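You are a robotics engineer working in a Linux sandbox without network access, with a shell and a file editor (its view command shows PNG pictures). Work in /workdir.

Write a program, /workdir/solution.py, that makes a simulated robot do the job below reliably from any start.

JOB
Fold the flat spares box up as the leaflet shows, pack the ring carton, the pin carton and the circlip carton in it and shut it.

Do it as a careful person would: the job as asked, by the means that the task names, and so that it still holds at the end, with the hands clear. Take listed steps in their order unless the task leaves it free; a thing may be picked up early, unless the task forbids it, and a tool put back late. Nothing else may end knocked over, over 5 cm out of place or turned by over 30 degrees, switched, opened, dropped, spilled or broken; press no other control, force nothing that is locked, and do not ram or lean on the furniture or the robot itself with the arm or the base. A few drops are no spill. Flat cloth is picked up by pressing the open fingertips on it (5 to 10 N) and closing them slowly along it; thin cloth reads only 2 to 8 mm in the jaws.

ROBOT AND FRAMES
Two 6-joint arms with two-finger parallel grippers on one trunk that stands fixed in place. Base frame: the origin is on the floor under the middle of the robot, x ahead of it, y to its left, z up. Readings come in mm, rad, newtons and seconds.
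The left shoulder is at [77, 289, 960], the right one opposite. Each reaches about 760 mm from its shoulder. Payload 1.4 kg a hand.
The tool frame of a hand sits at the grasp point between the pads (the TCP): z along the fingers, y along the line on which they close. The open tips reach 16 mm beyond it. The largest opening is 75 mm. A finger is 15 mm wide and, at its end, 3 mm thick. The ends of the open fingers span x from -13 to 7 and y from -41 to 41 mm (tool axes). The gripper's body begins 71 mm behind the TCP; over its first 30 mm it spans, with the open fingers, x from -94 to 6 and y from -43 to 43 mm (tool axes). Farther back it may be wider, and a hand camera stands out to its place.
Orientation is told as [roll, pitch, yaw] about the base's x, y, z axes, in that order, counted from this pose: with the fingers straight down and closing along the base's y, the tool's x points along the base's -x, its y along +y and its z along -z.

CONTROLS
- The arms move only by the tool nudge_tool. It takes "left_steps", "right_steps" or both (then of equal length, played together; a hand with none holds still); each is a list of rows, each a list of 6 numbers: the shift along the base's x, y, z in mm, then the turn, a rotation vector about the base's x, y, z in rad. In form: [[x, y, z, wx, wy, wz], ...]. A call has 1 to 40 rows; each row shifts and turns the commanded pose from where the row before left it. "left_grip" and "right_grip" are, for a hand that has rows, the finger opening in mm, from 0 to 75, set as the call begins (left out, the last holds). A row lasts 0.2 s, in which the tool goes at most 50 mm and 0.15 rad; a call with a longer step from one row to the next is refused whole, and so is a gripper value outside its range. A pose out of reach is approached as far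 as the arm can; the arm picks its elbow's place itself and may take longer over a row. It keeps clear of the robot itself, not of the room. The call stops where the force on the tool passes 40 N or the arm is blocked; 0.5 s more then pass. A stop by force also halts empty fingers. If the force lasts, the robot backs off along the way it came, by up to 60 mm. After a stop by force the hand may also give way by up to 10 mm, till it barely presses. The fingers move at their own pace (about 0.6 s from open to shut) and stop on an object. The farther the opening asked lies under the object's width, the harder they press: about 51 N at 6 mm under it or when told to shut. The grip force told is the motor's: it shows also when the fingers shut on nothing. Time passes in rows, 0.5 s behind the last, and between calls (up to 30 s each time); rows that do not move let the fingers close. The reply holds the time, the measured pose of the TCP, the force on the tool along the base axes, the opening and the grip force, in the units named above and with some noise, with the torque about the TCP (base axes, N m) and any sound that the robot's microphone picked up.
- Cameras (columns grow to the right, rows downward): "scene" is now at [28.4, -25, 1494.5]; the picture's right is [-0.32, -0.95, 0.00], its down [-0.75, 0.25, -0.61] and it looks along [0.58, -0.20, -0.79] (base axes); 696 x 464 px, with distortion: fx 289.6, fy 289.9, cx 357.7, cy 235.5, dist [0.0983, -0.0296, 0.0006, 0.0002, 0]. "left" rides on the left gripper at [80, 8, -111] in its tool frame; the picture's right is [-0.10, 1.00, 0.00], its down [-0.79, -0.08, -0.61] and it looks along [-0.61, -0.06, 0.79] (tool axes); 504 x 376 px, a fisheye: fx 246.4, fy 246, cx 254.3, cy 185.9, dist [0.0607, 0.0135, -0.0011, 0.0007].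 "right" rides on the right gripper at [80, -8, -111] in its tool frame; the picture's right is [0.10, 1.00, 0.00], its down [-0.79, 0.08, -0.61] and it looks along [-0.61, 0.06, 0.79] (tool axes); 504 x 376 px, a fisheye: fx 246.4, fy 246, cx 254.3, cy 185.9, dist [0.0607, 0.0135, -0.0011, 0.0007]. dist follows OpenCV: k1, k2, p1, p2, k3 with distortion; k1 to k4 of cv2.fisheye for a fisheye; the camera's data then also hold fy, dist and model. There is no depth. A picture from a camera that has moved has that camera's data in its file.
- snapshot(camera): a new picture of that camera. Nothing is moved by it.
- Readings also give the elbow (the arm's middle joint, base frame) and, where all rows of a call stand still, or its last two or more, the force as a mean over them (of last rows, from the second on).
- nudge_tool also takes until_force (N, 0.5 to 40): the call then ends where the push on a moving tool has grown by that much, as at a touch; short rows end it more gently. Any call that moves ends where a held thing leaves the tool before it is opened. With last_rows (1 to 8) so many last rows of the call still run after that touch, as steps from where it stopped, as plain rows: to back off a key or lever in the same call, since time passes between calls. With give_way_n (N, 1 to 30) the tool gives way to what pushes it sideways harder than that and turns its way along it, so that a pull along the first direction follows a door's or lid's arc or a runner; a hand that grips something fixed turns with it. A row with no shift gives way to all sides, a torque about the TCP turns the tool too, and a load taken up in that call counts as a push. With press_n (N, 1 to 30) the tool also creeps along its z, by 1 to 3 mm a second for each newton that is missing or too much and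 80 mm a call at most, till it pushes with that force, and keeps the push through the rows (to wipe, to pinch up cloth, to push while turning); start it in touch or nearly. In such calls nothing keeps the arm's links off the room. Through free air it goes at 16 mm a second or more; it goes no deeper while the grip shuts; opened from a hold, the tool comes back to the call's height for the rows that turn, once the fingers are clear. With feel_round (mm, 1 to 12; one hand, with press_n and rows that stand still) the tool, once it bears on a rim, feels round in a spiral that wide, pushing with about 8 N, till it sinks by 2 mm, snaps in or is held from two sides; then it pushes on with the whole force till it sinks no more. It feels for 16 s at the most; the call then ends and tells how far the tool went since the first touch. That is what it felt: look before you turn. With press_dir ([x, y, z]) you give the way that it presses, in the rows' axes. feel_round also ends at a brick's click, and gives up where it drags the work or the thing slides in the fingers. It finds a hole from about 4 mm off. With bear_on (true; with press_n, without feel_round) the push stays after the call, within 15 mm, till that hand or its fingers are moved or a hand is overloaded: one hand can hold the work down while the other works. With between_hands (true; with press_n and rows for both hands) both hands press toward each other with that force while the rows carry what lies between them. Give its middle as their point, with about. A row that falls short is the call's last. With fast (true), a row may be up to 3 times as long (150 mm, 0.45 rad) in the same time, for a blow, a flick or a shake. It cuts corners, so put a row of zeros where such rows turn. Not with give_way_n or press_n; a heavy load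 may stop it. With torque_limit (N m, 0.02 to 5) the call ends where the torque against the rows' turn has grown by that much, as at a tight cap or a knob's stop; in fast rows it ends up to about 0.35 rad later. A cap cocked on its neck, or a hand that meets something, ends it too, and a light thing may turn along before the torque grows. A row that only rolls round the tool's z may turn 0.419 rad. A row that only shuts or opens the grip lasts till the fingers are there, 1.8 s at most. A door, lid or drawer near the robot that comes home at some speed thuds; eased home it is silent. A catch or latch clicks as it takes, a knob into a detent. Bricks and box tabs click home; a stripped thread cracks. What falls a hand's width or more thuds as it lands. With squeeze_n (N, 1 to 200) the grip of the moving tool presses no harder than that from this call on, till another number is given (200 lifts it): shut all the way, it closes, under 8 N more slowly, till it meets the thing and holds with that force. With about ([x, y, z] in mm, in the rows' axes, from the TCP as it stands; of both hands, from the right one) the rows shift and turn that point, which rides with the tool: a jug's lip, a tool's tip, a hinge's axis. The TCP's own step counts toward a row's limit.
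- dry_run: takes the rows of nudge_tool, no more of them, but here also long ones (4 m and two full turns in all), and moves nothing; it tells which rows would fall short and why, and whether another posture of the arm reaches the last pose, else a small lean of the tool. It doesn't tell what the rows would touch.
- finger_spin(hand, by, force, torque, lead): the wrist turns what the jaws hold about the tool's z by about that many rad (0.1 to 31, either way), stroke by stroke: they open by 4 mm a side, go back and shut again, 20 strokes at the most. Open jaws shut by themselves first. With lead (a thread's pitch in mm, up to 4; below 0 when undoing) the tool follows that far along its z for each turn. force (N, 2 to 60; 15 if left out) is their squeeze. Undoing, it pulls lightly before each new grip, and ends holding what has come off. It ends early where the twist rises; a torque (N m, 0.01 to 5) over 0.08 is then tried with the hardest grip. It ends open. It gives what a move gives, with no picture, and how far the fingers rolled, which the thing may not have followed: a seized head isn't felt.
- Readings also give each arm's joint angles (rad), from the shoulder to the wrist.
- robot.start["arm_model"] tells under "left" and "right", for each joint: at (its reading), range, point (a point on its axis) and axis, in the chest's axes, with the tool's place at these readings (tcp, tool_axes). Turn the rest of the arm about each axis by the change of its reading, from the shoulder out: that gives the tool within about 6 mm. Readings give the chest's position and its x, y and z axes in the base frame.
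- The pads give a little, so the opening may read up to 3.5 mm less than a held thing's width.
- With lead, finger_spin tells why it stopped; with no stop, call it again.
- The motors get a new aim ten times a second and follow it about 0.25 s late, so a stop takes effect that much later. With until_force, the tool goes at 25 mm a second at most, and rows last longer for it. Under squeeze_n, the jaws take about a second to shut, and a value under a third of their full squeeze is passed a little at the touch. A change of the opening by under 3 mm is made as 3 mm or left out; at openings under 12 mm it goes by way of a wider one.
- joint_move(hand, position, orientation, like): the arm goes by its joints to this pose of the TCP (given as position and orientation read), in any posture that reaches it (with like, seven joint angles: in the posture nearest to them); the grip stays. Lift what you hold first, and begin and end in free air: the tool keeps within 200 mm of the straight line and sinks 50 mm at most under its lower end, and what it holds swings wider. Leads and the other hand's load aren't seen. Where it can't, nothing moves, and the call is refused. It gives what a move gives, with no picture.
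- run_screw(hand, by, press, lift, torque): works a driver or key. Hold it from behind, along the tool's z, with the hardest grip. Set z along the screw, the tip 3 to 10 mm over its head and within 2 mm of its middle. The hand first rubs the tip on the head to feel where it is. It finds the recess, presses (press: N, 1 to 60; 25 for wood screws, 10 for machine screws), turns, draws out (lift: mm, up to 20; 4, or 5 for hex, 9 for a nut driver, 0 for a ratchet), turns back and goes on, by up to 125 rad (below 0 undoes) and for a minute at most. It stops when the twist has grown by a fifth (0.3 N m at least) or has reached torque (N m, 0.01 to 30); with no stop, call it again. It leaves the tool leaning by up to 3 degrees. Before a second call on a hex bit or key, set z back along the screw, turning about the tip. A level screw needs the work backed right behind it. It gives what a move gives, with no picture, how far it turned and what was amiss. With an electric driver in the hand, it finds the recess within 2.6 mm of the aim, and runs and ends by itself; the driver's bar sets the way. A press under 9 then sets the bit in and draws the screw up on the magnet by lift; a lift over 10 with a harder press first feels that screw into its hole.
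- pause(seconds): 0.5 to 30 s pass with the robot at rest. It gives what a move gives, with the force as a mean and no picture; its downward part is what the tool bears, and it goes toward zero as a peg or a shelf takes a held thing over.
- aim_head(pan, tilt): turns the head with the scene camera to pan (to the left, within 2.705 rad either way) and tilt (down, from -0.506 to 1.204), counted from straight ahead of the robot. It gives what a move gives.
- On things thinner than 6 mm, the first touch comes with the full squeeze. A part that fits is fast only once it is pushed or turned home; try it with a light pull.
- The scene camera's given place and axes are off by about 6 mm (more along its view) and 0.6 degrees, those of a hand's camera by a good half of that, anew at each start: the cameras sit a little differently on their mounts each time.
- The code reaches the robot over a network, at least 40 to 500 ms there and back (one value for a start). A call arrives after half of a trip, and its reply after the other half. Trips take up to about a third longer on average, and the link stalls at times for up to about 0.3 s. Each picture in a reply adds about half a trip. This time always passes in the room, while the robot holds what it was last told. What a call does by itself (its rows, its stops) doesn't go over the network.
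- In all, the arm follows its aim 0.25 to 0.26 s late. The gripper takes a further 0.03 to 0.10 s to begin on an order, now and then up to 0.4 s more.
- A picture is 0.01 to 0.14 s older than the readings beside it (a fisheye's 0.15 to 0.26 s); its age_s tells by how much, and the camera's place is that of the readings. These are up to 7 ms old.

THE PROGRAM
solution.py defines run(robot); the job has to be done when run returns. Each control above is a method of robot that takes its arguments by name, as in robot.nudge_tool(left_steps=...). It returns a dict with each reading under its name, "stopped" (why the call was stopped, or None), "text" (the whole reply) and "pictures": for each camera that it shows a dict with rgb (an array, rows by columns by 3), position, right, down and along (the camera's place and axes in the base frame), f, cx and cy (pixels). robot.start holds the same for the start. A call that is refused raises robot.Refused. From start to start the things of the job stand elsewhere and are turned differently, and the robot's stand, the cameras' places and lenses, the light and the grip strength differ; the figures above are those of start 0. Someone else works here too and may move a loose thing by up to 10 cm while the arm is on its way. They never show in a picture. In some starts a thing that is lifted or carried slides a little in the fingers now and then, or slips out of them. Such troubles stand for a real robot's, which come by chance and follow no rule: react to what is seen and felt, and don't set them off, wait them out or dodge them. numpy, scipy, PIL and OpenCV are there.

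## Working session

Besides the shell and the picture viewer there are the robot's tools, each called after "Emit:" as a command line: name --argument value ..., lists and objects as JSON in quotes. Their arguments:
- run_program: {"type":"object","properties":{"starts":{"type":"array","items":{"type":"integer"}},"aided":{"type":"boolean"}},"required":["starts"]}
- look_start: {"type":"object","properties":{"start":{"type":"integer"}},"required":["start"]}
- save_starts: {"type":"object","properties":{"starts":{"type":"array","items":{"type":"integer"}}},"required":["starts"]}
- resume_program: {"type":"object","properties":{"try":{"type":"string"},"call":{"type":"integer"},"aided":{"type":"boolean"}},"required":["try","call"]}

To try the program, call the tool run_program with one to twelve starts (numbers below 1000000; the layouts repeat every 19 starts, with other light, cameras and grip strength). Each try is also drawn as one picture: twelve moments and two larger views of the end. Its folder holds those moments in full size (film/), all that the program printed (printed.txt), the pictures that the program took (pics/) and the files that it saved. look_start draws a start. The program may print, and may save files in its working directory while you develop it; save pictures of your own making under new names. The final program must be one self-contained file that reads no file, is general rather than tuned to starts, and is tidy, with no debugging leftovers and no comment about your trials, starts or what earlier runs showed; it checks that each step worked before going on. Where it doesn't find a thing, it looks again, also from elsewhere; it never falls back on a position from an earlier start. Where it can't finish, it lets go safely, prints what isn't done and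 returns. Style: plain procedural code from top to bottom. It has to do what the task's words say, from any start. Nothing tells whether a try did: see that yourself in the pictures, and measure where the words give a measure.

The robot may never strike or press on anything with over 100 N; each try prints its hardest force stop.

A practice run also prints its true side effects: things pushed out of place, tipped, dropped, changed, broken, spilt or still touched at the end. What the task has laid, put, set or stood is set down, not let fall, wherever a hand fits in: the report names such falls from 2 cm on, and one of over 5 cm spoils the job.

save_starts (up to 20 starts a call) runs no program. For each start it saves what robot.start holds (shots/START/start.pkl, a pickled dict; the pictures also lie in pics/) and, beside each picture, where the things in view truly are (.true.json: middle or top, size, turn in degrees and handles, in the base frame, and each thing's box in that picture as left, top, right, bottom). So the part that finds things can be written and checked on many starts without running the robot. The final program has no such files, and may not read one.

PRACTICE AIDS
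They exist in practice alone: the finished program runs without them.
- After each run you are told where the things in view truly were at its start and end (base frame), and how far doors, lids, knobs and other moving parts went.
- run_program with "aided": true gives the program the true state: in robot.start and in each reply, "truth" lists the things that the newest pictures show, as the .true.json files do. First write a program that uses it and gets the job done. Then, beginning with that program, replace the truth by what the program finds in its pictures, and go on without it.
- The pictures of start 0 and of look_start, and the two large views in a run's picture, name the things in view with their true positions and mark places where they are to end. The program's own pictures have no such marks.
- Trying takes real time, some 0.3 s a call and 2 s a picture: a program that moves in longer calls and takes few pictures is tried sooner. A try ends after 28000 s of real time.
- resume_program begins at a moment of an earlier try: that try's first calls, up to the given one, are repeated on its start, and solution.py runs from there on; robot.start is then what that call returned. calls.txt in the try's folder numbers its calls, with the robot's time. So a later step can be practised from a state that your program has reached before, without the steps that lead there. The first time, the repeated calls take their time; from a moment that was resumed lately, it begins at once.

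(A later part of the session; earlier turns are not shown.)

```bash
cd /workdir; ./p
```

```text
/workdir/runs/024_start4
--- sides at call 21, clock 46
   plan left cost 0.73 total 1.41 at [-144.6    0. ] z [-24. -50. -83.] x [-14.  87. -48.] hold [32.  0.] [ -5.  67. -74.]
  25 l 0.93/76 box 376 126 742.7 y0.7 (372 136 y2) 
      contact left out 1.2 up -1.5
      lifted side- miss radial -39.1 
  30 l 0.96/89 box 374 127 742.5 y1.8 (373 136 y2) 
   plan left cost 0.85 total 0.85 at [-144.6    0. ] z [-24. -50. -83.] x [-14.  87. -48.] hold [32.  0.] [0. 0. 0.]
  32 l 0.91/87 box 379 126 742.0 y1.4 (373 136 y2) 
      contact left out 5.1 up -2.6
      lifted side- miss radial -37.4 
  37 l 0.92/85 box 378 127 742.0 y2.0 (377 135 y2) 
   plan left cost 0.73 total 0.73 at [-144.6    0. ] z [-24. -50. -83.] x [-14.  87. -48.] hold [32.  0.] [0. 0. 0.]
  39 l 0.98/89 box 382 126 741.7 y1.5 (377 135 y2) 
      contact left out 3.9 up -1.2
      lifted side- miss radial -37.2 
  44 l 0.93/83 box 377 127 741.6 y2.2 (378 135 y2) 
   plan left cost 0.24 total 0.99 at [-144.6    0. ] z [-21. -47. -86.] x [-11.  88. -46.] hold [32.  0.] [0. 0. 0.]
  46 l 0.96/77 box 385 128 741.1 y1.6 (378 135 y2) 
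      stroke side- left short -16.2 miss [21.  -2.1 -3.5] extra 0.0 
      held 
  50 l 0.97/67 box 382 128 741.0 y1.9 (378 135 y2) 
   plan left cost 0.08 total 0.71 at [144.6   0. ] z [ -0. -26. -97.] x [ -0.  97. -26.] hold [-32.   0.] [ 33.  41. -85.]
  56 l 0.84/31 box 384 126 741.4 y0.8 (377 134 y2) 
      contact left out 0.3 up 2.5
      lifted side+ miss radial -57.2 
  61 l 0.95/59 box 380 126 741.3 y1.9 (375 135 y2) 
   plan left cost 0.08 total 0.08 at [144.6   0. ] z [ -0. -26. -97.] x [ -0.  97. -26.] hold [-32.   0.] [0. 0. 0.]
  63 l 1.00/48 box 382 125 741.3 y1.5 (375 135 y2) 
      contact left out 2.6 up 3.7
      lifted side+ miss radial -58.7 
  68 l 0.95/52 box 382 124 741.3 y2.1 (373 136 y3) 
   plan left cost 0.08 total 0.08 at [144.6   0. ] z [ -0. -26. -97.] x [ -0.  97. -26.] hold [-32.   0.] [0. 0. 0.]
  70 l 0.74/32 box 382 127 741.3 y1.8 (373 136 y3) 
      contact left out 0.1 up 3.7
      lifted side+ miss radial -57.6 
  75 l 0.95/53 box 382 126 741.3 y2.0 (373 136 y3) 
   plan left cost 0.24 total 0.55 at [144.6   0. ] z [ 21. -47. -86.] x [-78.  44. -44.] hold [-32.   0.] [0. 0. 0.]
  77 l 0.99/90 box 382 126 741.2 y2.7 (373 136 y3) 
      stroke side+ left short -29.1 miss [-29.2   5.1 -13.5] extra 0.0 
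      held 
  81 l 0.89/79 box 386 125 741.2 y1.6 (372 136 y3) 
--- ears at call 81, clock 180
   plan right cost 0.50 total 1.04 at [-142.5 -101.3] z [-14.  61. -78.] x [ -2. -79. -61.] hold [-32.   0.] [-12. -21. -97.]
  87 r 0.92/81 box 379 128 741.2 y1.2 (371 134 y2) 
      stroke front ear- right short -1.0 miss [ 2.9 -0.2 -0.5] extra 0.0 
      held 
  91 r 0.98/96 box 378 127 741.4 y1.2 (371 134 y2) 
   plan right cost 0.52 total 1.15 at [-142.5 -101.3] z [-25.  45. -86.] x [-11. -89. -44.] hold [-32.   0.] [-24. -42. -88.]
  96 r 0.67/38 box 377 123 741.4 y0.7 (371 134 y2) 
      stroke front ear- right short -1.8 miss [ 2.7 -1.7 -1.9] extra 0.0 
      held 
 100 r 0.99/86 box 378 125 741.5 y1.4 (371 134 y2) 
   plan right cost 0.59 total 0.79 at [-142.5 -101.3] z [-24.  45. -86.] x [-12. -89. -44.] hold [-32.   0.] [0. 0. 0.]
 102 r 0.97/60 box 379 126 741.2 y1.0 (371 134 y2) 
      stroke front ear- right short -3.2 miss [ 1.7 -2.8 -3.4] extra 0.0 
      held 
 106 r 0.99/95 box 377 126 741.2 y1.5 (371 134 y2) 
   plan right cost 0.45 total 0.80 at [ 142.5 -101.3] z [ 44.  54. -72.] x [-89.  13. -44.] hold [-32.   0.] [0. 0. 0.]
 108 r 0.96/106 box 383 129 741.0 y0.4 (371 134 y2) 
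      stroke front ear+ right short -4.0 miss [-6.4 -1.8 -4.2] extra 0.0 
      held 
 112 r 1.00/75 box 385 128 741.2 y1.3 (372 134 y2) 
   plan right cost 0.45 total 1.08 at [ 142.5 -101.3] z [ 13.  61. -78.] x [  3. -79. -61.] hold [0. 0.] [  5. -31. -95.]
 117 r 0.93/110 box 377 126 741.2 y1.8 (372 134 y2) 
      stroke front ear+ right short -2.7 miss [-2.4  1.2 -1.9] extra 0.0 
      held 
 121 r 0.92/139 box 379 127 741.1 y0.8 (372 134 y2) 
   plan right cost 0.54 total 0.69 at [ 142.5 -101.3] z [ 12.  61. -78.] x [-54.  70.  47.] hold [0. 0.] [0. 0. 0.]
 123 r 1.00/65 box 380 127 741.1 y1.2 (372 134 y2) 
      stroke front ear+ right short -1.5 miss [-0.5 -7.4 -2.8] extra 0.0 
      held 
 127 r 0.99/72 box 381 125 741.1 y1.6 (372 134 y2) 
   plan left cost 0.55 total 1.19 at [-142.5  101.3] z [-26. -45. -86.] x [-10.  89. -44.] hold [-32.   0.] [-25.  45. -86.]
 133 l 0.96/68 box 377 126 741.2 y1.6 (372 134 y2) 
      stroke back ear- left short -4.8 miss [ 8.6 -6.1  0.2] extra 0.0 
      held 
 137 l 1.00/90 box 375 127 741.3 y1.8 (372 134 y2) 
   plan left cost 0.63 total 0.72 at [-142.5  101.3] z [-25. -45. -86.] x [-11.  89. -44.] hold [-32.   0.] [0. 0. 0.]
 139 l 1.00/73 box 379 129 741.1 y2.1 (372 134 y2) 
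      stroke back ear- left short -3.9 miss [ 8.6 -5.9  0.2] extra 0.0 
      held 
 143 l 0.99/88 box 376 128 741.1 y2.1 (372 134 y2) 
   plan left cost 0.72 total 1.06 at [-142.5  101.3] z [-24. -45. -86.] x [-12.  89. -44.] hold [-32.   0.] [0. 0. 0.]
 145 l 0.97/74 box 379 129 740.8 y2.2 (372 134 y2) 
      stroke back ear- left short -2.4 miss [ 7.3 -6.6  0.7] extra 0.0 
      held 
 149 l 0.98/96 box 376 128 740.8 y2.0 (372 134 y2) 
   plan left cost 0.28 total 0.63 at [142.5 101.3] z [ 26. -45. -86.] x [-96.  -3. -27.] hold [-32.   0.] [0. 0. 0.]
 151 l 1.00/105 box 377 128 740.9 y1.8 (372 134 y2) 
      stroke back ear+ left short -7.6 miss [-6.1 -3.6 -5.3] extra 0.0 
      held 
 155 l 0.91/93 box 381 128 740.9 y1.7 (372 134 y2) 
   plan left cost 0.26 total 0.92 at [142.5 101.3] z [ 25. -45. -86.] x [-39.  76. -52.] hold [0. 0.] [ 31.   0. -95.]
 161 l 1.00/126 box 377 127 740.9 y1.1 (372 134 y2) 
      stroke back ear+ left short -2.6 miss [-3.1  2.9 -3.1] extra 0.0 
      held 
 165 l 0.89/87 box 382 127 740.8 y1.4 (372 134 y2) 
   plan left cost 0.28 total 0.41 at [142.5 101.3] z [ 24. -45. -86.] x [-37.  77. -52.] hold [0. 0.] [0. 0. 0.]
 167 l 0.98/124 box 378 130 740.7 y1.9 (372 134 y2) 
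      stroke back ear+ left short -4.2 miss [-3.6  3.2 -4. ] extra 0.0 
      held 
 171 l 0.98/93 box 378 128 740.6 y1.7 (372 134 y2) 
--- end at call 171, clock 454
```

```bash
cd /workdir; ls; wc -l src/* dev/*; cat src/a_base.py src/b_state.py
```

```text
build.py
dev
p
pics
runs
shots
solution.py
src
start0
   287 src/a_base.py
   178 src/b_state.py
   253 src/c_vision.py
   147 src/d_motion.py
    79 src/e_survey.py
   317 src/f_plan.py
   229 src/g_fold.py
    98 src/z_dev.py
    14 dev/calls.py
    18 dev/common.py
    40 dev/errfit.py
    40 dev/exp1.py
    35 dev/exp2.py
    23 dev/exp3.py
    18 dev/fing.py
    61 dev/flatfit.py
    37 dev/geo.py
    32 dev/kin.py
    21 dev/lagfit.py
   936 dev/lib.py
    14 dev/offline.py
    15 dev/rect.py
    16 dev/refine.py
    41 dev/sil.py
    25 dev/stiff.py
    13 dev/top.py
    32 dev/x1.py
    37 dev/x2.py
    29 dev/x3.py
    19 dev/x4.py
    20 dev/x5.py
    42 dev/x6.py
  3166 total
"""Folds a flat mailer box, packs three cartons in it and shuts it.

Lengths are in mm and angles in rad unless a name says otherwise. A pose is a
pair (position, rotation matrix) in the robot's base frame. The box frame has
its origin in the middle of the floor panel, u along the creases of the front
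and back walls, v toward the lid and w up.
"""
from types import SimpleNamespace

import cv2
import numpy as np
from scipy.spatial.transform import Rotation

HANDS = ("left", "right")
OTHER = {"left": "right", "right": "left"}
EX, EY, EZ = np.eye(3)
DOWN = np.diag([-1.0, 1.0, -1.0])
DEG = np.pi / 180


class Failed(Exception):
    """A step of the job could not be done."""


# ---------------------------------------------------------------- geometry

def unit(v):
    v = np.asarray(v, float)
    return v / np.maximum(np.linalg.norm(v, axis=-1, keepdims=True), 1e-12)


def turn(rotvec):
    return Rotation.from_rotvec(rotvec).as_matrix()


def turn_between(start, end):
    return Rotation.from_matrix(end @ np.swapaxes(start, -1, -2)).as_rotvec()


def spin(axis, angle):
    """Rotation matrices about base axis 0, 1 or 2."""
    angle = np.asarray(angle, float)
    i, j = (axis + 1) % 3, (axis + 2) % 3
    m = np.zeros(angle.shape + (3, 3))
    m[..., axis, axis] = 1
    m[..., i, i] = m[..., j, j] = np.cos(angle)
    m[..., j, i] = np.sin(angle)
    m[..., i, j] = -np.sin(angle)
    return m


def place(pose, points):
    return np.asarray(points, float) @ pose[1].T + pose[0]


def local(pose, points):
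    return (np.asarray(points, float) - pose[0]) @ pose[1]


def wrap(angle):
    return (angle + np.pi) % (2 * np.pi) - np.pi


def project(lens, pose, points):
    """Pixels of base-frame points for a camera at pose."""
    q = local(pose, points)
    d = lens["dist"]
    if lens["model"] == "fisheye":
        r = np.hypot(q[..., 0], q[..., 1])
        angle = np.minimum(np.arctan2(r, q[..., 2]), 1.9)
        t = angle ** 2
        scale = angle * (1 + t * (d[0] + t * (d[1] + t * (d[2] + t * d[3])))) / np.maximum(r, 1e-9)
        x, y = q[..., 0] * scale, q[..., 1] * scale
    else:
        depth = np.maximum(q[..., 2], 1.0)
        a, b = q[..., 0] / depth, q[..., 1] / depth
        t = np.minimum(a * a + b * b, 3.0)
        k = 1 + t * (d[0] + t * (d[1] + t * d[4]))
        x = a * k + 2 * d[2] * a * b + d[3] * (t + 2 * a * a)
        y = b * k + 2 * d[3] * a * b + d[2] * (t + 2 * b * b)
    return np.stack([lens["f"] * x + lens["cx"], lens["fy"] * y + lens["cy"]], -1)


def told_pose(picture):
    u, _, vt = np.linalg.svd(np.array([picture[k] for k in ("right", "down", "along")], float).T)
    return np.array(picture["position"], float), u @ vt


# ---------------------------------------------------------------- the arms

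ARM_BASE = {"left": np.array([60.0, 300.0, 960.0]), "right": np.array([60.0, -300.0, 960.0])}
SHOULDER, UPPER_ARM, WRIST_DROP = 20.0, 264.0, 74.0
FOREARM = np.array([245.0, 0.0, 60.0])
WRIST_IN_TOOL = np.array([-44.0, 0.0, -166.3])
JOINT_LOW = np.array([-2.5, -1.536, 0.035, -1.536, -1.536, -2.059])
JOINT_HIGH = np.array([2.5, 2.059, 3.054, 1.536, 1.536, 2.059])
LINK_MASS = np.array([1.3, 0.95, 0.45, 0.4, 0.75])


def chain(hand, q):
    """Tool position and rotation, and a point on and the axis of each joint."""
    q = np.asarray(q, float)
    yaw = spin(2, q[..., 0])
    fore = q[..., 1] + q[..., 2] - np.pi / 2
    pitch = yaw @ spin(1, fore + q[..., 3] - np.pi / 2)
    side = pitch @ spin(0, q[..., 4])
    rot = side @ spin(2, q[..., 5]) @ DOWN
    shoulder = ARM_BASE[hand] + yaw[..., 0] * SHOULDER
    elbow = shoulder + (yaw @ spin(1, q[..., 1]))[..., 2] * UPPER_ARM
    knuckle = elbow + yaw @ spin(1, fore) @ FOREARM
    wrist = knuckle - pitch[..., 2] * WRIST_DROP
    points = np.stack([ARM_BASE[hand] + 0 * wrist, shoulder, elbow, knuckle, wrist, wrist], -2)
    axes = np.stack([yaw[..., 2], yaw[..., 1], yaw[..., 1], yaw[..., 1], pitch[..., 0], side[..., 2]], -2)
    return wrist - rot @ WRIST_IN_TOOL, rot, points, axes


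def solve_joints(hand, position, rot):
    """Joint angles for tool poses, and how far (rad) they stay inside their ranges."""
    wrist = position + rot @ WRIST_IN_TOOL - ARM_BASE[hand]
    q0 = np.arctan2(wrist[..., 1], wrist[..., 0])
    m = spin(2, -q0) @ rot @ DOWN
    q4 = -np.arcsin(np.clip(m[..., 1, 2], -1, 1))
    pitch = np.arctan2(m[..., 0, 2], m[..., 2, 2])
    q5 = np.arctan2(m[..., 1, 0], m[..., 1, 1])
    r = np.hypot(wrist[..., 0], wrist[..., 1]) - SHOULDER + WRIST_DROP * np.sin(pitch)
    z = wrist[..., 2] + WRIST_DROP * np.cos(pitch)
    fore = np.linalg.norm(FOREARM)
    cos_bend = (r * r + z * z - UPPER_ARM ** 2 - fore ** 2) / (2 * UPPER_ARM * fore)
    bend = np.arccos(np.clip(cos_bend, -1, 1))
    q1 = np.arctan2(r, z) - np.arctan2(fore * np.sin(bend), UPPER_ARM + fore * np.cos(bend))
    q2 = bend + np.arctan2(FOREARM[2], FOREARM[0])
    q = np.stack([q0, q1, q2, pitch - q1 - q2 + np.pi, q4, q5], -1)
    room = np.minimum(q - JOINT_LOW, JOINT_HIGH - q).min(-1)
    return q, np.minimum(room, bend - 0.2 - np.maximum(cos_bend - 1, 0) * 3)


def gravity_load(hand, q):
    """Rough torque (N m) of the arm's weight about each joint."""
    tool, _, points, axes = chain(hand, q)
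    ends = np.concatenate([points[..., 1:5, :], (0.75 * points[..., 5, :] + 0.25 * tool)[..., None, :],
                           (0.45 * points[..., 5, :] + 0.55 * tool)[..., None, :]], -2)
    middles = (ends[..., :-1, :] + ends[..., 1:, :]) / 2
    lever = middles[..., None, :, :] - points[..., :, None, :]
    carried = np.arange(1, 6)[None, :] >= np.arange(6)[:, None]
    moment = (lever * (carried * LINK_MASS)[..., None]).sum(-2)
    return -9.81e-3 * (moment[..., 1] * axes[..., 0] - moment[..., 0] * axes[..., 1])


def twist_matrix(points, axes, at):
    """Shift and turn of the point at for a unit turn about each axis."""
    return np.vstack([np.cross(axes, at - points).T, axes.T])


# The hand, in tool axes. A finger is a claw: rows give z, its x from and to, and its thickness.
FINGER = np.array([[16, -5, 6, 2.5], [8, -11, 6.7, 3.5], [0, -18, 7.3, 6], [-10, -27, 8, 8.5], [-22, -37, 9, 12],
                   [-40, -55, 10.5, 19], [-50, -75, 11.5, 24], [-62, -94, 12, 25]])
TIP = np.array([0.5, 0.0, 16.0])


def finger_points(opening, side):
    z = np.array([16, 12, 8, 4, 0, -5, -10, -16, -22, -28, -34, -40, -45, -50, -56, -62.0])
    back, front, thick = (np.interp(-z, -FINGER[:, 0], FINGER[:, k]) for k in (1, 2, 3))
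    return np.array([[x, side * (opening / 2 + y), z[i]] for i in range(len(z))
                     for x in np.linspace(back[i], front[i], 2 + int((front[i] - back[i]) / 25))
                     for y in (0, thick[i])])


def grid_points(xs, ys, zs):
    return np.stack(np.meshgrid(xs, ys, zs), -1).reshape(-1, 3).astype(float)


PALM = grid_points(np.linspace(-94, 15, 5), np.linspace(-48, 48, 5), [-63, -92])
BARREL = np.array([[-44 + 32 * np.cos(a), 32 * np.sin(a), z]
                   for a in np.arange(8) * np.pi / 4 for z in (-120, -160, -195)])
CAMERA_BODY = np.vstack([grid_points([68, 108], [-25, 25], [-102, -142]), grid_points([15, 40], [-6, 6], [-120])])


def hand_parts(opening):
    return [finger_points(opening, 1), finger_points(opening, -1), PALM, BARREL, CAMERA_BODY]


# ---------------------------------------------------------------- the box

HALF_CARD = 1.5
WALL_U, WALL_V, WALL_H = 96.5, 71.5, 48.1


def mirrored(half):
    return half + [(-u, v) for u, v in half[::-1]]


def box_panels():
    """Name, parent, a point of its crease, the way it extends from there, and its flat outline."""
    panels = [("floor", None, (0, 0), (0, 0), mirrored([(96.5, -71.5), (96.5, 71.5)]))]
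    for s, tag in ((-1, "-"), (1, "+")):
        side = [(96.5, -68.3), (144.6, -68.3), (144.6, 68.3), (96.5, 68.3)]
        front = [(99.8, -68.3), (99.8, -126.8), (132, -126.8), (142.7, -107), (142.7, -68.3)]
        back = [(99.8, 68.3), (142.4, 68.3), (142.4, 105), (132.2, 124), (99.8, 124)]
        panels += [("side" + tag, "floor", (s * 96.5, 0), (s, 0), [(s * u, v) for u, v in side]),
                   ("front ear" + tag, "side" + tag, (0, -68.3), (0, -1), [(s * u, v) for u, v in front]),
                   ("back ear" + tag, "side" + tag, (0, 68.3), (0, 1), [(s * u, v) for u, v in back])]
    panels += [("front", "floor", (0, -71.5), (0, -1), mirrored([(97.8, -119.6), (97.8, -71.5)])),
               ("rim", "front", (0, -119.6), (0, -1), mirrored([(94, -126.6), (94, -119.6)])),
               ("inner", "rim", (0, -126.6), (0, -1), mirrored([(91, -170.6), (94, -126.6)])),
               ("back", "floor", (0, 71.5), (0, 1), mirrored([(96, 71.5), (96, 119.6)])),
               ("lid", "back", (0, 119.6), (0, 1), mirrored([(92, 119.6), (92, 252.6)])),
               ("flap", "lid", (0, 252.6), (0, 1), mirrored([(86, 252.6), (75.5, 292)]))]
    wing = [(92, 127), (104, 130.5), (112, 138.3), (122, 152.3), (131.4, 171), (131.4, 231), (92, 245)]
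    for s, tag in ((-1, "-"), (1, "+")):
        panels.append(("wing" + tag, "lid", (s * 92, 0), (s, 0), [(s * u, v) for u, v in wing]))
    names = [p[0] for p in panels]
    made = []
    for name, parent, point, way, outline in panels:
        corners = np.array(outline, float)
        ahead = np.roll(corners, -1, 0) - corners
        normals = unit(ahead[:, ::-1] * [1, -1])
        normals *= np.sign(((corners - corners.mean(0)) * normals).sum(1))[:, None]
        index = len(made)
        made.append(SimpleNamespace(
            name=name, parent=names.index(parent) if parent else -1, point=np.array([*point, 0.0]),
            way=np.array([*way, 0.0]), axis=np.cross([*way, 0.0], EZ), corners=corners, normals=normals,
            limits=(corners * normals).sum(1),
            line=(made[names.index(parent)].line + [index]) if parent else []))
    return made


PANELS = box_panels()
INDEX = {p.name: i for i, p in enumerate(PANELS)}
TAG = {-1: "-", 1: "+"}
MOVED_BY = np.array([[k in p.line for k in range(1, len(PANELS))] for p in PANELS])


def panel_poses(box, folds):
    """Pose of every panel's flat coordinates; folds has the crease angle of each panel but the floor."""
    poses = [box]
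    for panel, angle in zip(PANELS[1:], folds):
        rot = turn(panel.axis * angle)
        parent = poses[panel.parent]
        poses.append((place(parent, panel.point - rot @ panel.point), parent[1] @ rot))
    return poses


def outside(panel, flat_points):
    """How far points of a panel's plane lie outside its outline (below 0: inside)."""
    return (flat_points[..., :2] @ panel.normals.T - panel.limits).max(-1)


def panel_distance(panel, pose, points):
    q = local(pose, points)
    return np.hypot(np.maximum(outside(panel, q), 0), q[..., 2]) - HALF_CARD


def ray_depths(poses, eye, points, grow=0.0):
    """For each panel, where the rays from eye meet it, as a share of the way to points."""
    depths = np.full((len(PANELS), len(points)), np.inf)
    for k, (panel, pose) in enumerate(zip(PANELS, poses)):
        start = local(pose, eye)
        way = (points - eye) @ pose[1]
        share = -start[2] / np.where(np.abs(way[:, 2]) < 1e-9, 1e-9, way[:, 2])
        hit = (share > 0) & (outside(panel, start + way * share[:, None]) < grow)
        depths[k, hit] = share[hit]
    return depths


def outline_samples(step=5.0):
    """Points on the panels' edges: panel, place, outward normal, and whether the edge is a crease."""
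    rows = []
    for k, panel in enumerate(PANELS):
        for a, b, normal in zip(panel.corners, np.roll(panel.corners, -1, 0), panel.normals):
            length = np.linalg.norm(b - a)
            beyond = (a + b) / 2 + 0.5 * normal
            own = k > 0 and outside(PANELS[panel.parent], beyond) < 0
            if any(c.parent == k and outside(c, beyond) < 0 for c in PANELS) or length < 9:
                continue
            for s in np.linspace(3, length - 3, max(2, int(length / step))):
                p = a + (b - a) * s / length
                if panel.name == "inner" and normal[1] < -0.9:
                    if min(abs(abs(p[0]) - 35.5), abs(abs(p[0]) - 68.5)) < 3:
                        continue
                    p = p - [0, 3.1 * (35.5 < abs(p[0]) < 68.5)]
                rows.append([k, *p, 0, *normal, 0, own])
    rows = np.array(rows)
    return SimpleNamespace(panel=rows[:, 0].astype(int), at=rows[:, 1:4], normal=rows[:, 4:7], crease=rows[:, 7] > 0)


EDGES = outline_samples()

# ---------------------------------------------------------------- what is known
# One Kalman filter holds the box's pose, its crease angles, the head camera's error and, for each
# arm, the errors that lie between its motors' readings and its true hand and camera.

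BOX, FOLDS, HEAD = slice(0, 6), slice(6, 20), slice(20, 26)
JOINT_TERMS = 7
ARM_SPREAD = np.concatenate([
    [.015, .015, .015, .04, .04, .04], [.002, .002, .002, .003, .003, .003], [.008] * 6, [.008] * 6,
    [0, .001, .002, .01, .02, .02], [.002, .001, .001, .002, .002, .003], [0, 0, 0, .003, .003, .003],
    [3, 3, 3, .006, .006, .006], [2.5, 2.5, 2.5, .005, .005, .005]]) + 1e-6
ARM = {hand: slice(26 + i * len(ARM_SPREAD), 26 + (i + 1) * len(ARM_SPREAD)) for i, hand in enumerate(HANDS)}
HOME_JOINTS = np.array([0.0, 0.5, 1.6, 0.8, 0.0, 0.0])
TABLE_GUESS = 740.0
JOINT_LAG = np.array([.007, .006, .016, .016, .014, .013])
LAG_PER_LOAD = np.array([0, .0019, 0, .003, 0, 0])
JOINT_STIFFNESS = np.array([80.0, 80.0, 80.0, 10.0, 10.0, 10.0])  # N m per rad between aim and reading
JOINT_FLEX = np.array([.001, .001, .002, .015, .018, .018])       # rad per N m between reading and link


def told_tool(reply, hand):
    rot = Rotation.from_euler("xyz", reply[hand + "_orientation"]).as_matrix() @ DOWN
    return np.array(reply[hand + "_position"], float), rot


def new_job(robot):
    start = robot.start
    spread = np.concatenate([[1, 1, 15, 1e-4, 1e-4, 1e-2], [1e-3] * 14, [4, 4, 6, .008, .008, .008],
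                             ARM_SPREAD, ARM_SPREAD])
    job = SimpleNamespace(robot=robot, x=np.zeros(len(spread)), cov=np.diag(spread ** 2), arms={}, reply=start,
                          obstacles={}, leaflet=(EX, 2000.0), random=np.random.default_rng(0), variety=0.0)
    job.x[2] = TABLE_GUESS + HALF_CARD
    for hand in HANDS:
        tool = told_tool(start, hand)
        camera = told_pose(start["pictures"][hand])
        q = solve_joints(hand, *tool)[0]
        job.arms[hand] = SimpleNamespace(
            q=q, aim=q.copy(), way=np.zeros(6), opening=start[hand + "_grip_width"], lost=0.001,
            mount=(local(tool, camera[0]), tool[1].T @ camera[1]), lag_scale=np.ones(6), holds=None)
    return job


def box_pose(x):
    return x[:3].copy(), spin(2, x[5]) @ spin(1, x[4]) @ spin(0, x[3])


def fold(job, name):
    return job.x[FOLDS][INDEX[name] - 1]


def expect(job, name, angle, spread):
    """Tells the filter that a crease has been moved."""
    i = FOLDS.start + INDEX[name] - 1
    job.x[i] = angle
    job.cov[i, :] = job.cov[:, i] = 0
    job.cov[i, i] = spread ** 2


def loosen(job, shift=0.0, folds=0.0):
    """Tells the filter that the box may have slid and its creases may have crept."""
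    i = np.array([0, 1, 5])
    job.cov[i, i] += (shift * np.array([1, 1, 1 / 120])) ** 2
    i = np.arange(FOLDS.start, FOLDS.stop)
    job.cov[i, i] += (folds * (job.x[FOLDS] > 3 * DEG)) ** 2


def joint_terms(hand, q, way):
    """What each joint's error is made of: a constant, a wandering rest, runout, sag and play."""
    load = gravity_load(hand, q)
    one = np.ones_like(load)
    return np.stack([one, one, np.sin(q - HOME_JOINTS), np.cos(q - HOME_JOINTS) - 1,
                     load - [0, 7, 5, 0.4, 0, 0], way * one, np.tanh(load / 0.05)], -2)


def arm_errors(job, hand):
    values = job.x[ARM[hand]].reshape(-1, 6)
    return values[:JOINT_TERMS], values[JOINT_TERMS], values[JOINT_TERMS + 1]


def true_chain(job, hand, q, way):
    joints, foot, _ = arm_errors(job, hand)
    position, rot, points, axes = chain(hand, q + (joint_terms(hand, q, way) * joints).sum(-2))
    lean = (ARM_BASE[hand] + foot[:3], turn(foot[3:]))
    return (place(lean, position - ARM_BASE[hand]), lean[1] @ rot,
            place(lean, points - ARM_BASE[hand]), axes @ lean[1].T)


def joint_lag(job, hand, q):
    """How far each joint stays behind its aim through friction."""
    return (JOINT_LAG + LAG_PER_LOAD * np.abs(gravity_load(hand, q))) * job.arms[hand].lag_scale


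def joint_strain(job, hand):
    """The torque (N m) with which each joint pushes, beyond what friction explains."""
    arm = job.arms[hand]
    lag = 1.2 * joint_lag(job, hand, arm.q)
    return JOINT_STIFFNESS * (arm.aim - arm.q - np.clip(arm.aim - arm.q, -lag, lag))


def tool_pose(job, hand):
    arm = job.arms[hand]
    return true_chain(job, hand, arm.q - JOINT_FLEX * joint_strain(job, hand), arm.way)[:2]


def tip_place(job, hand, tip=TIP):
    return place(tool_pose(job, hand), tip)


def motor_joints(job, hand, position, rot):
    """The joint readings at which the true hand has these poses, and their room to the joints' ends."""
    joints, foot, _ = arm_errors(job, hand)
    lean = (ARM_BASE[hand] + foot[:3], turn(foot[3:]))
    true, room = solve_joints(hand, local(lean, position) + ARM_BASE[hand], lean[1].T @ rot)
    q = true - joints[0]
    q = true - (joint_terms(hand, q, 0.0) * joints).sum(-2)
    slack = np.minimum(np.minimum(q - JOINT_LOW, JOINT_HIGH - q).min(-1), q[..., 2] - 0.44)
    return q, np.where(room < -0.1, room, slack)


def camera_mount(job, hand):
    mount, error = job.arms[hand].mount, arm_errors(job, hand)[2]
    return mount[0] + error[:3], turn(error[3:]) @ mount[1]


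def camera_state(job, name, picture):
    """The camera's true pose, and how a change of the filter's state shifts and turns it."""
    told = told_pose(picture)
    slope = np.zeros((6, len(job.x)))
    if name == "scene":
        error = job.x[HEAD]
        slope[:, HEAD] = np.kron(np.eye(2), told[1])
        return (place(told, error[:3]), told[1] @ turn(error[3:])), slope
    arm = job.arms[name]
    rot = told[1] @ arm.mount[1].T
    q = solve_joints(name, told[0] - rot @ arm.mount[0], rot)[0]
    position, rot, points, axes = true_chain(job, name, q, arm.way)
    mount = camera_mount(job, name)
    eye = place((position, rot), mount[0])
    twist = twist_matrix(points, axes, eye)
    foot = np.hstack([np.eye(6)[:, :3], twist_matrix(ARM_BASE[name], np.eye(3), eye)])
    slope[:, ARM[name]] = np.hstack([twist * term for term in joint_terms(name, q, arm.way)]
                                    + [foot, np.kron(np.eye(2), rot)])
    return (eye, rot @ mount[1]), slope


def absorb(job, slope, prior, change, posterior):
    """Takes into the filter what a fit found out about the quantities slope @ state."""
    gain = np.linalg.solve(prior, slope @ job.cov).T
    job.x = job.x + gain @ change
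    job.cov = job.cov - gain @ (prior - posterior) @ gain.T
    job.cov = (job.cov + job.cov.T) / 2


def take_reply(job, reply):
    job.reply = reply
    for hand in HANDS:
        arm = job.arms[hand]
        q = solve_joints(hand, *told_tool(reply, hand))[0]
        keep = np.exp(-np.linalg.norm(q - arm.q) ** 1.5 / 0.8)
        i = np.arange(6, 12) + ARM[hand].start
        job.x[i] *= keep
        job.cov[i, :] *= keep
        job.cov[:, i] *= keep
        job.cov[i, i] += (1 - keep ** 2) * ARM_SPREAD[6:12] ** 2
        arm.q, arm.opening = q, reply[hand + "_grip_width"]


def arm_shapes(job, hand):
    """Point clouds whose hulls cover the hand and the arm's links."""
    arm = job.arms[hand]
    position, rot, points, axes = true_chain(job, hand, arm.q, arm.way)
    ball = unit(grid_points([-1, 0, 1], [-1, 0, 1], [-1, 0, 1]))
    links = [np.concatenate([a + (b - a) * s + ball * radius for s in np.linspace(0, 1, 4)])
             for a, b, radius in ((points[0] - [0, 0, 60], points[1], 60), (points[1], points[2], 58),
                                  (points[2], points[3], 62), (points[3], points[4], 62),
                                  (points[4], points[4] + 80 * axes[4], 38))]
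    return [place((position, rot), part) for part in hand_parts(arm.opening)] + links
```

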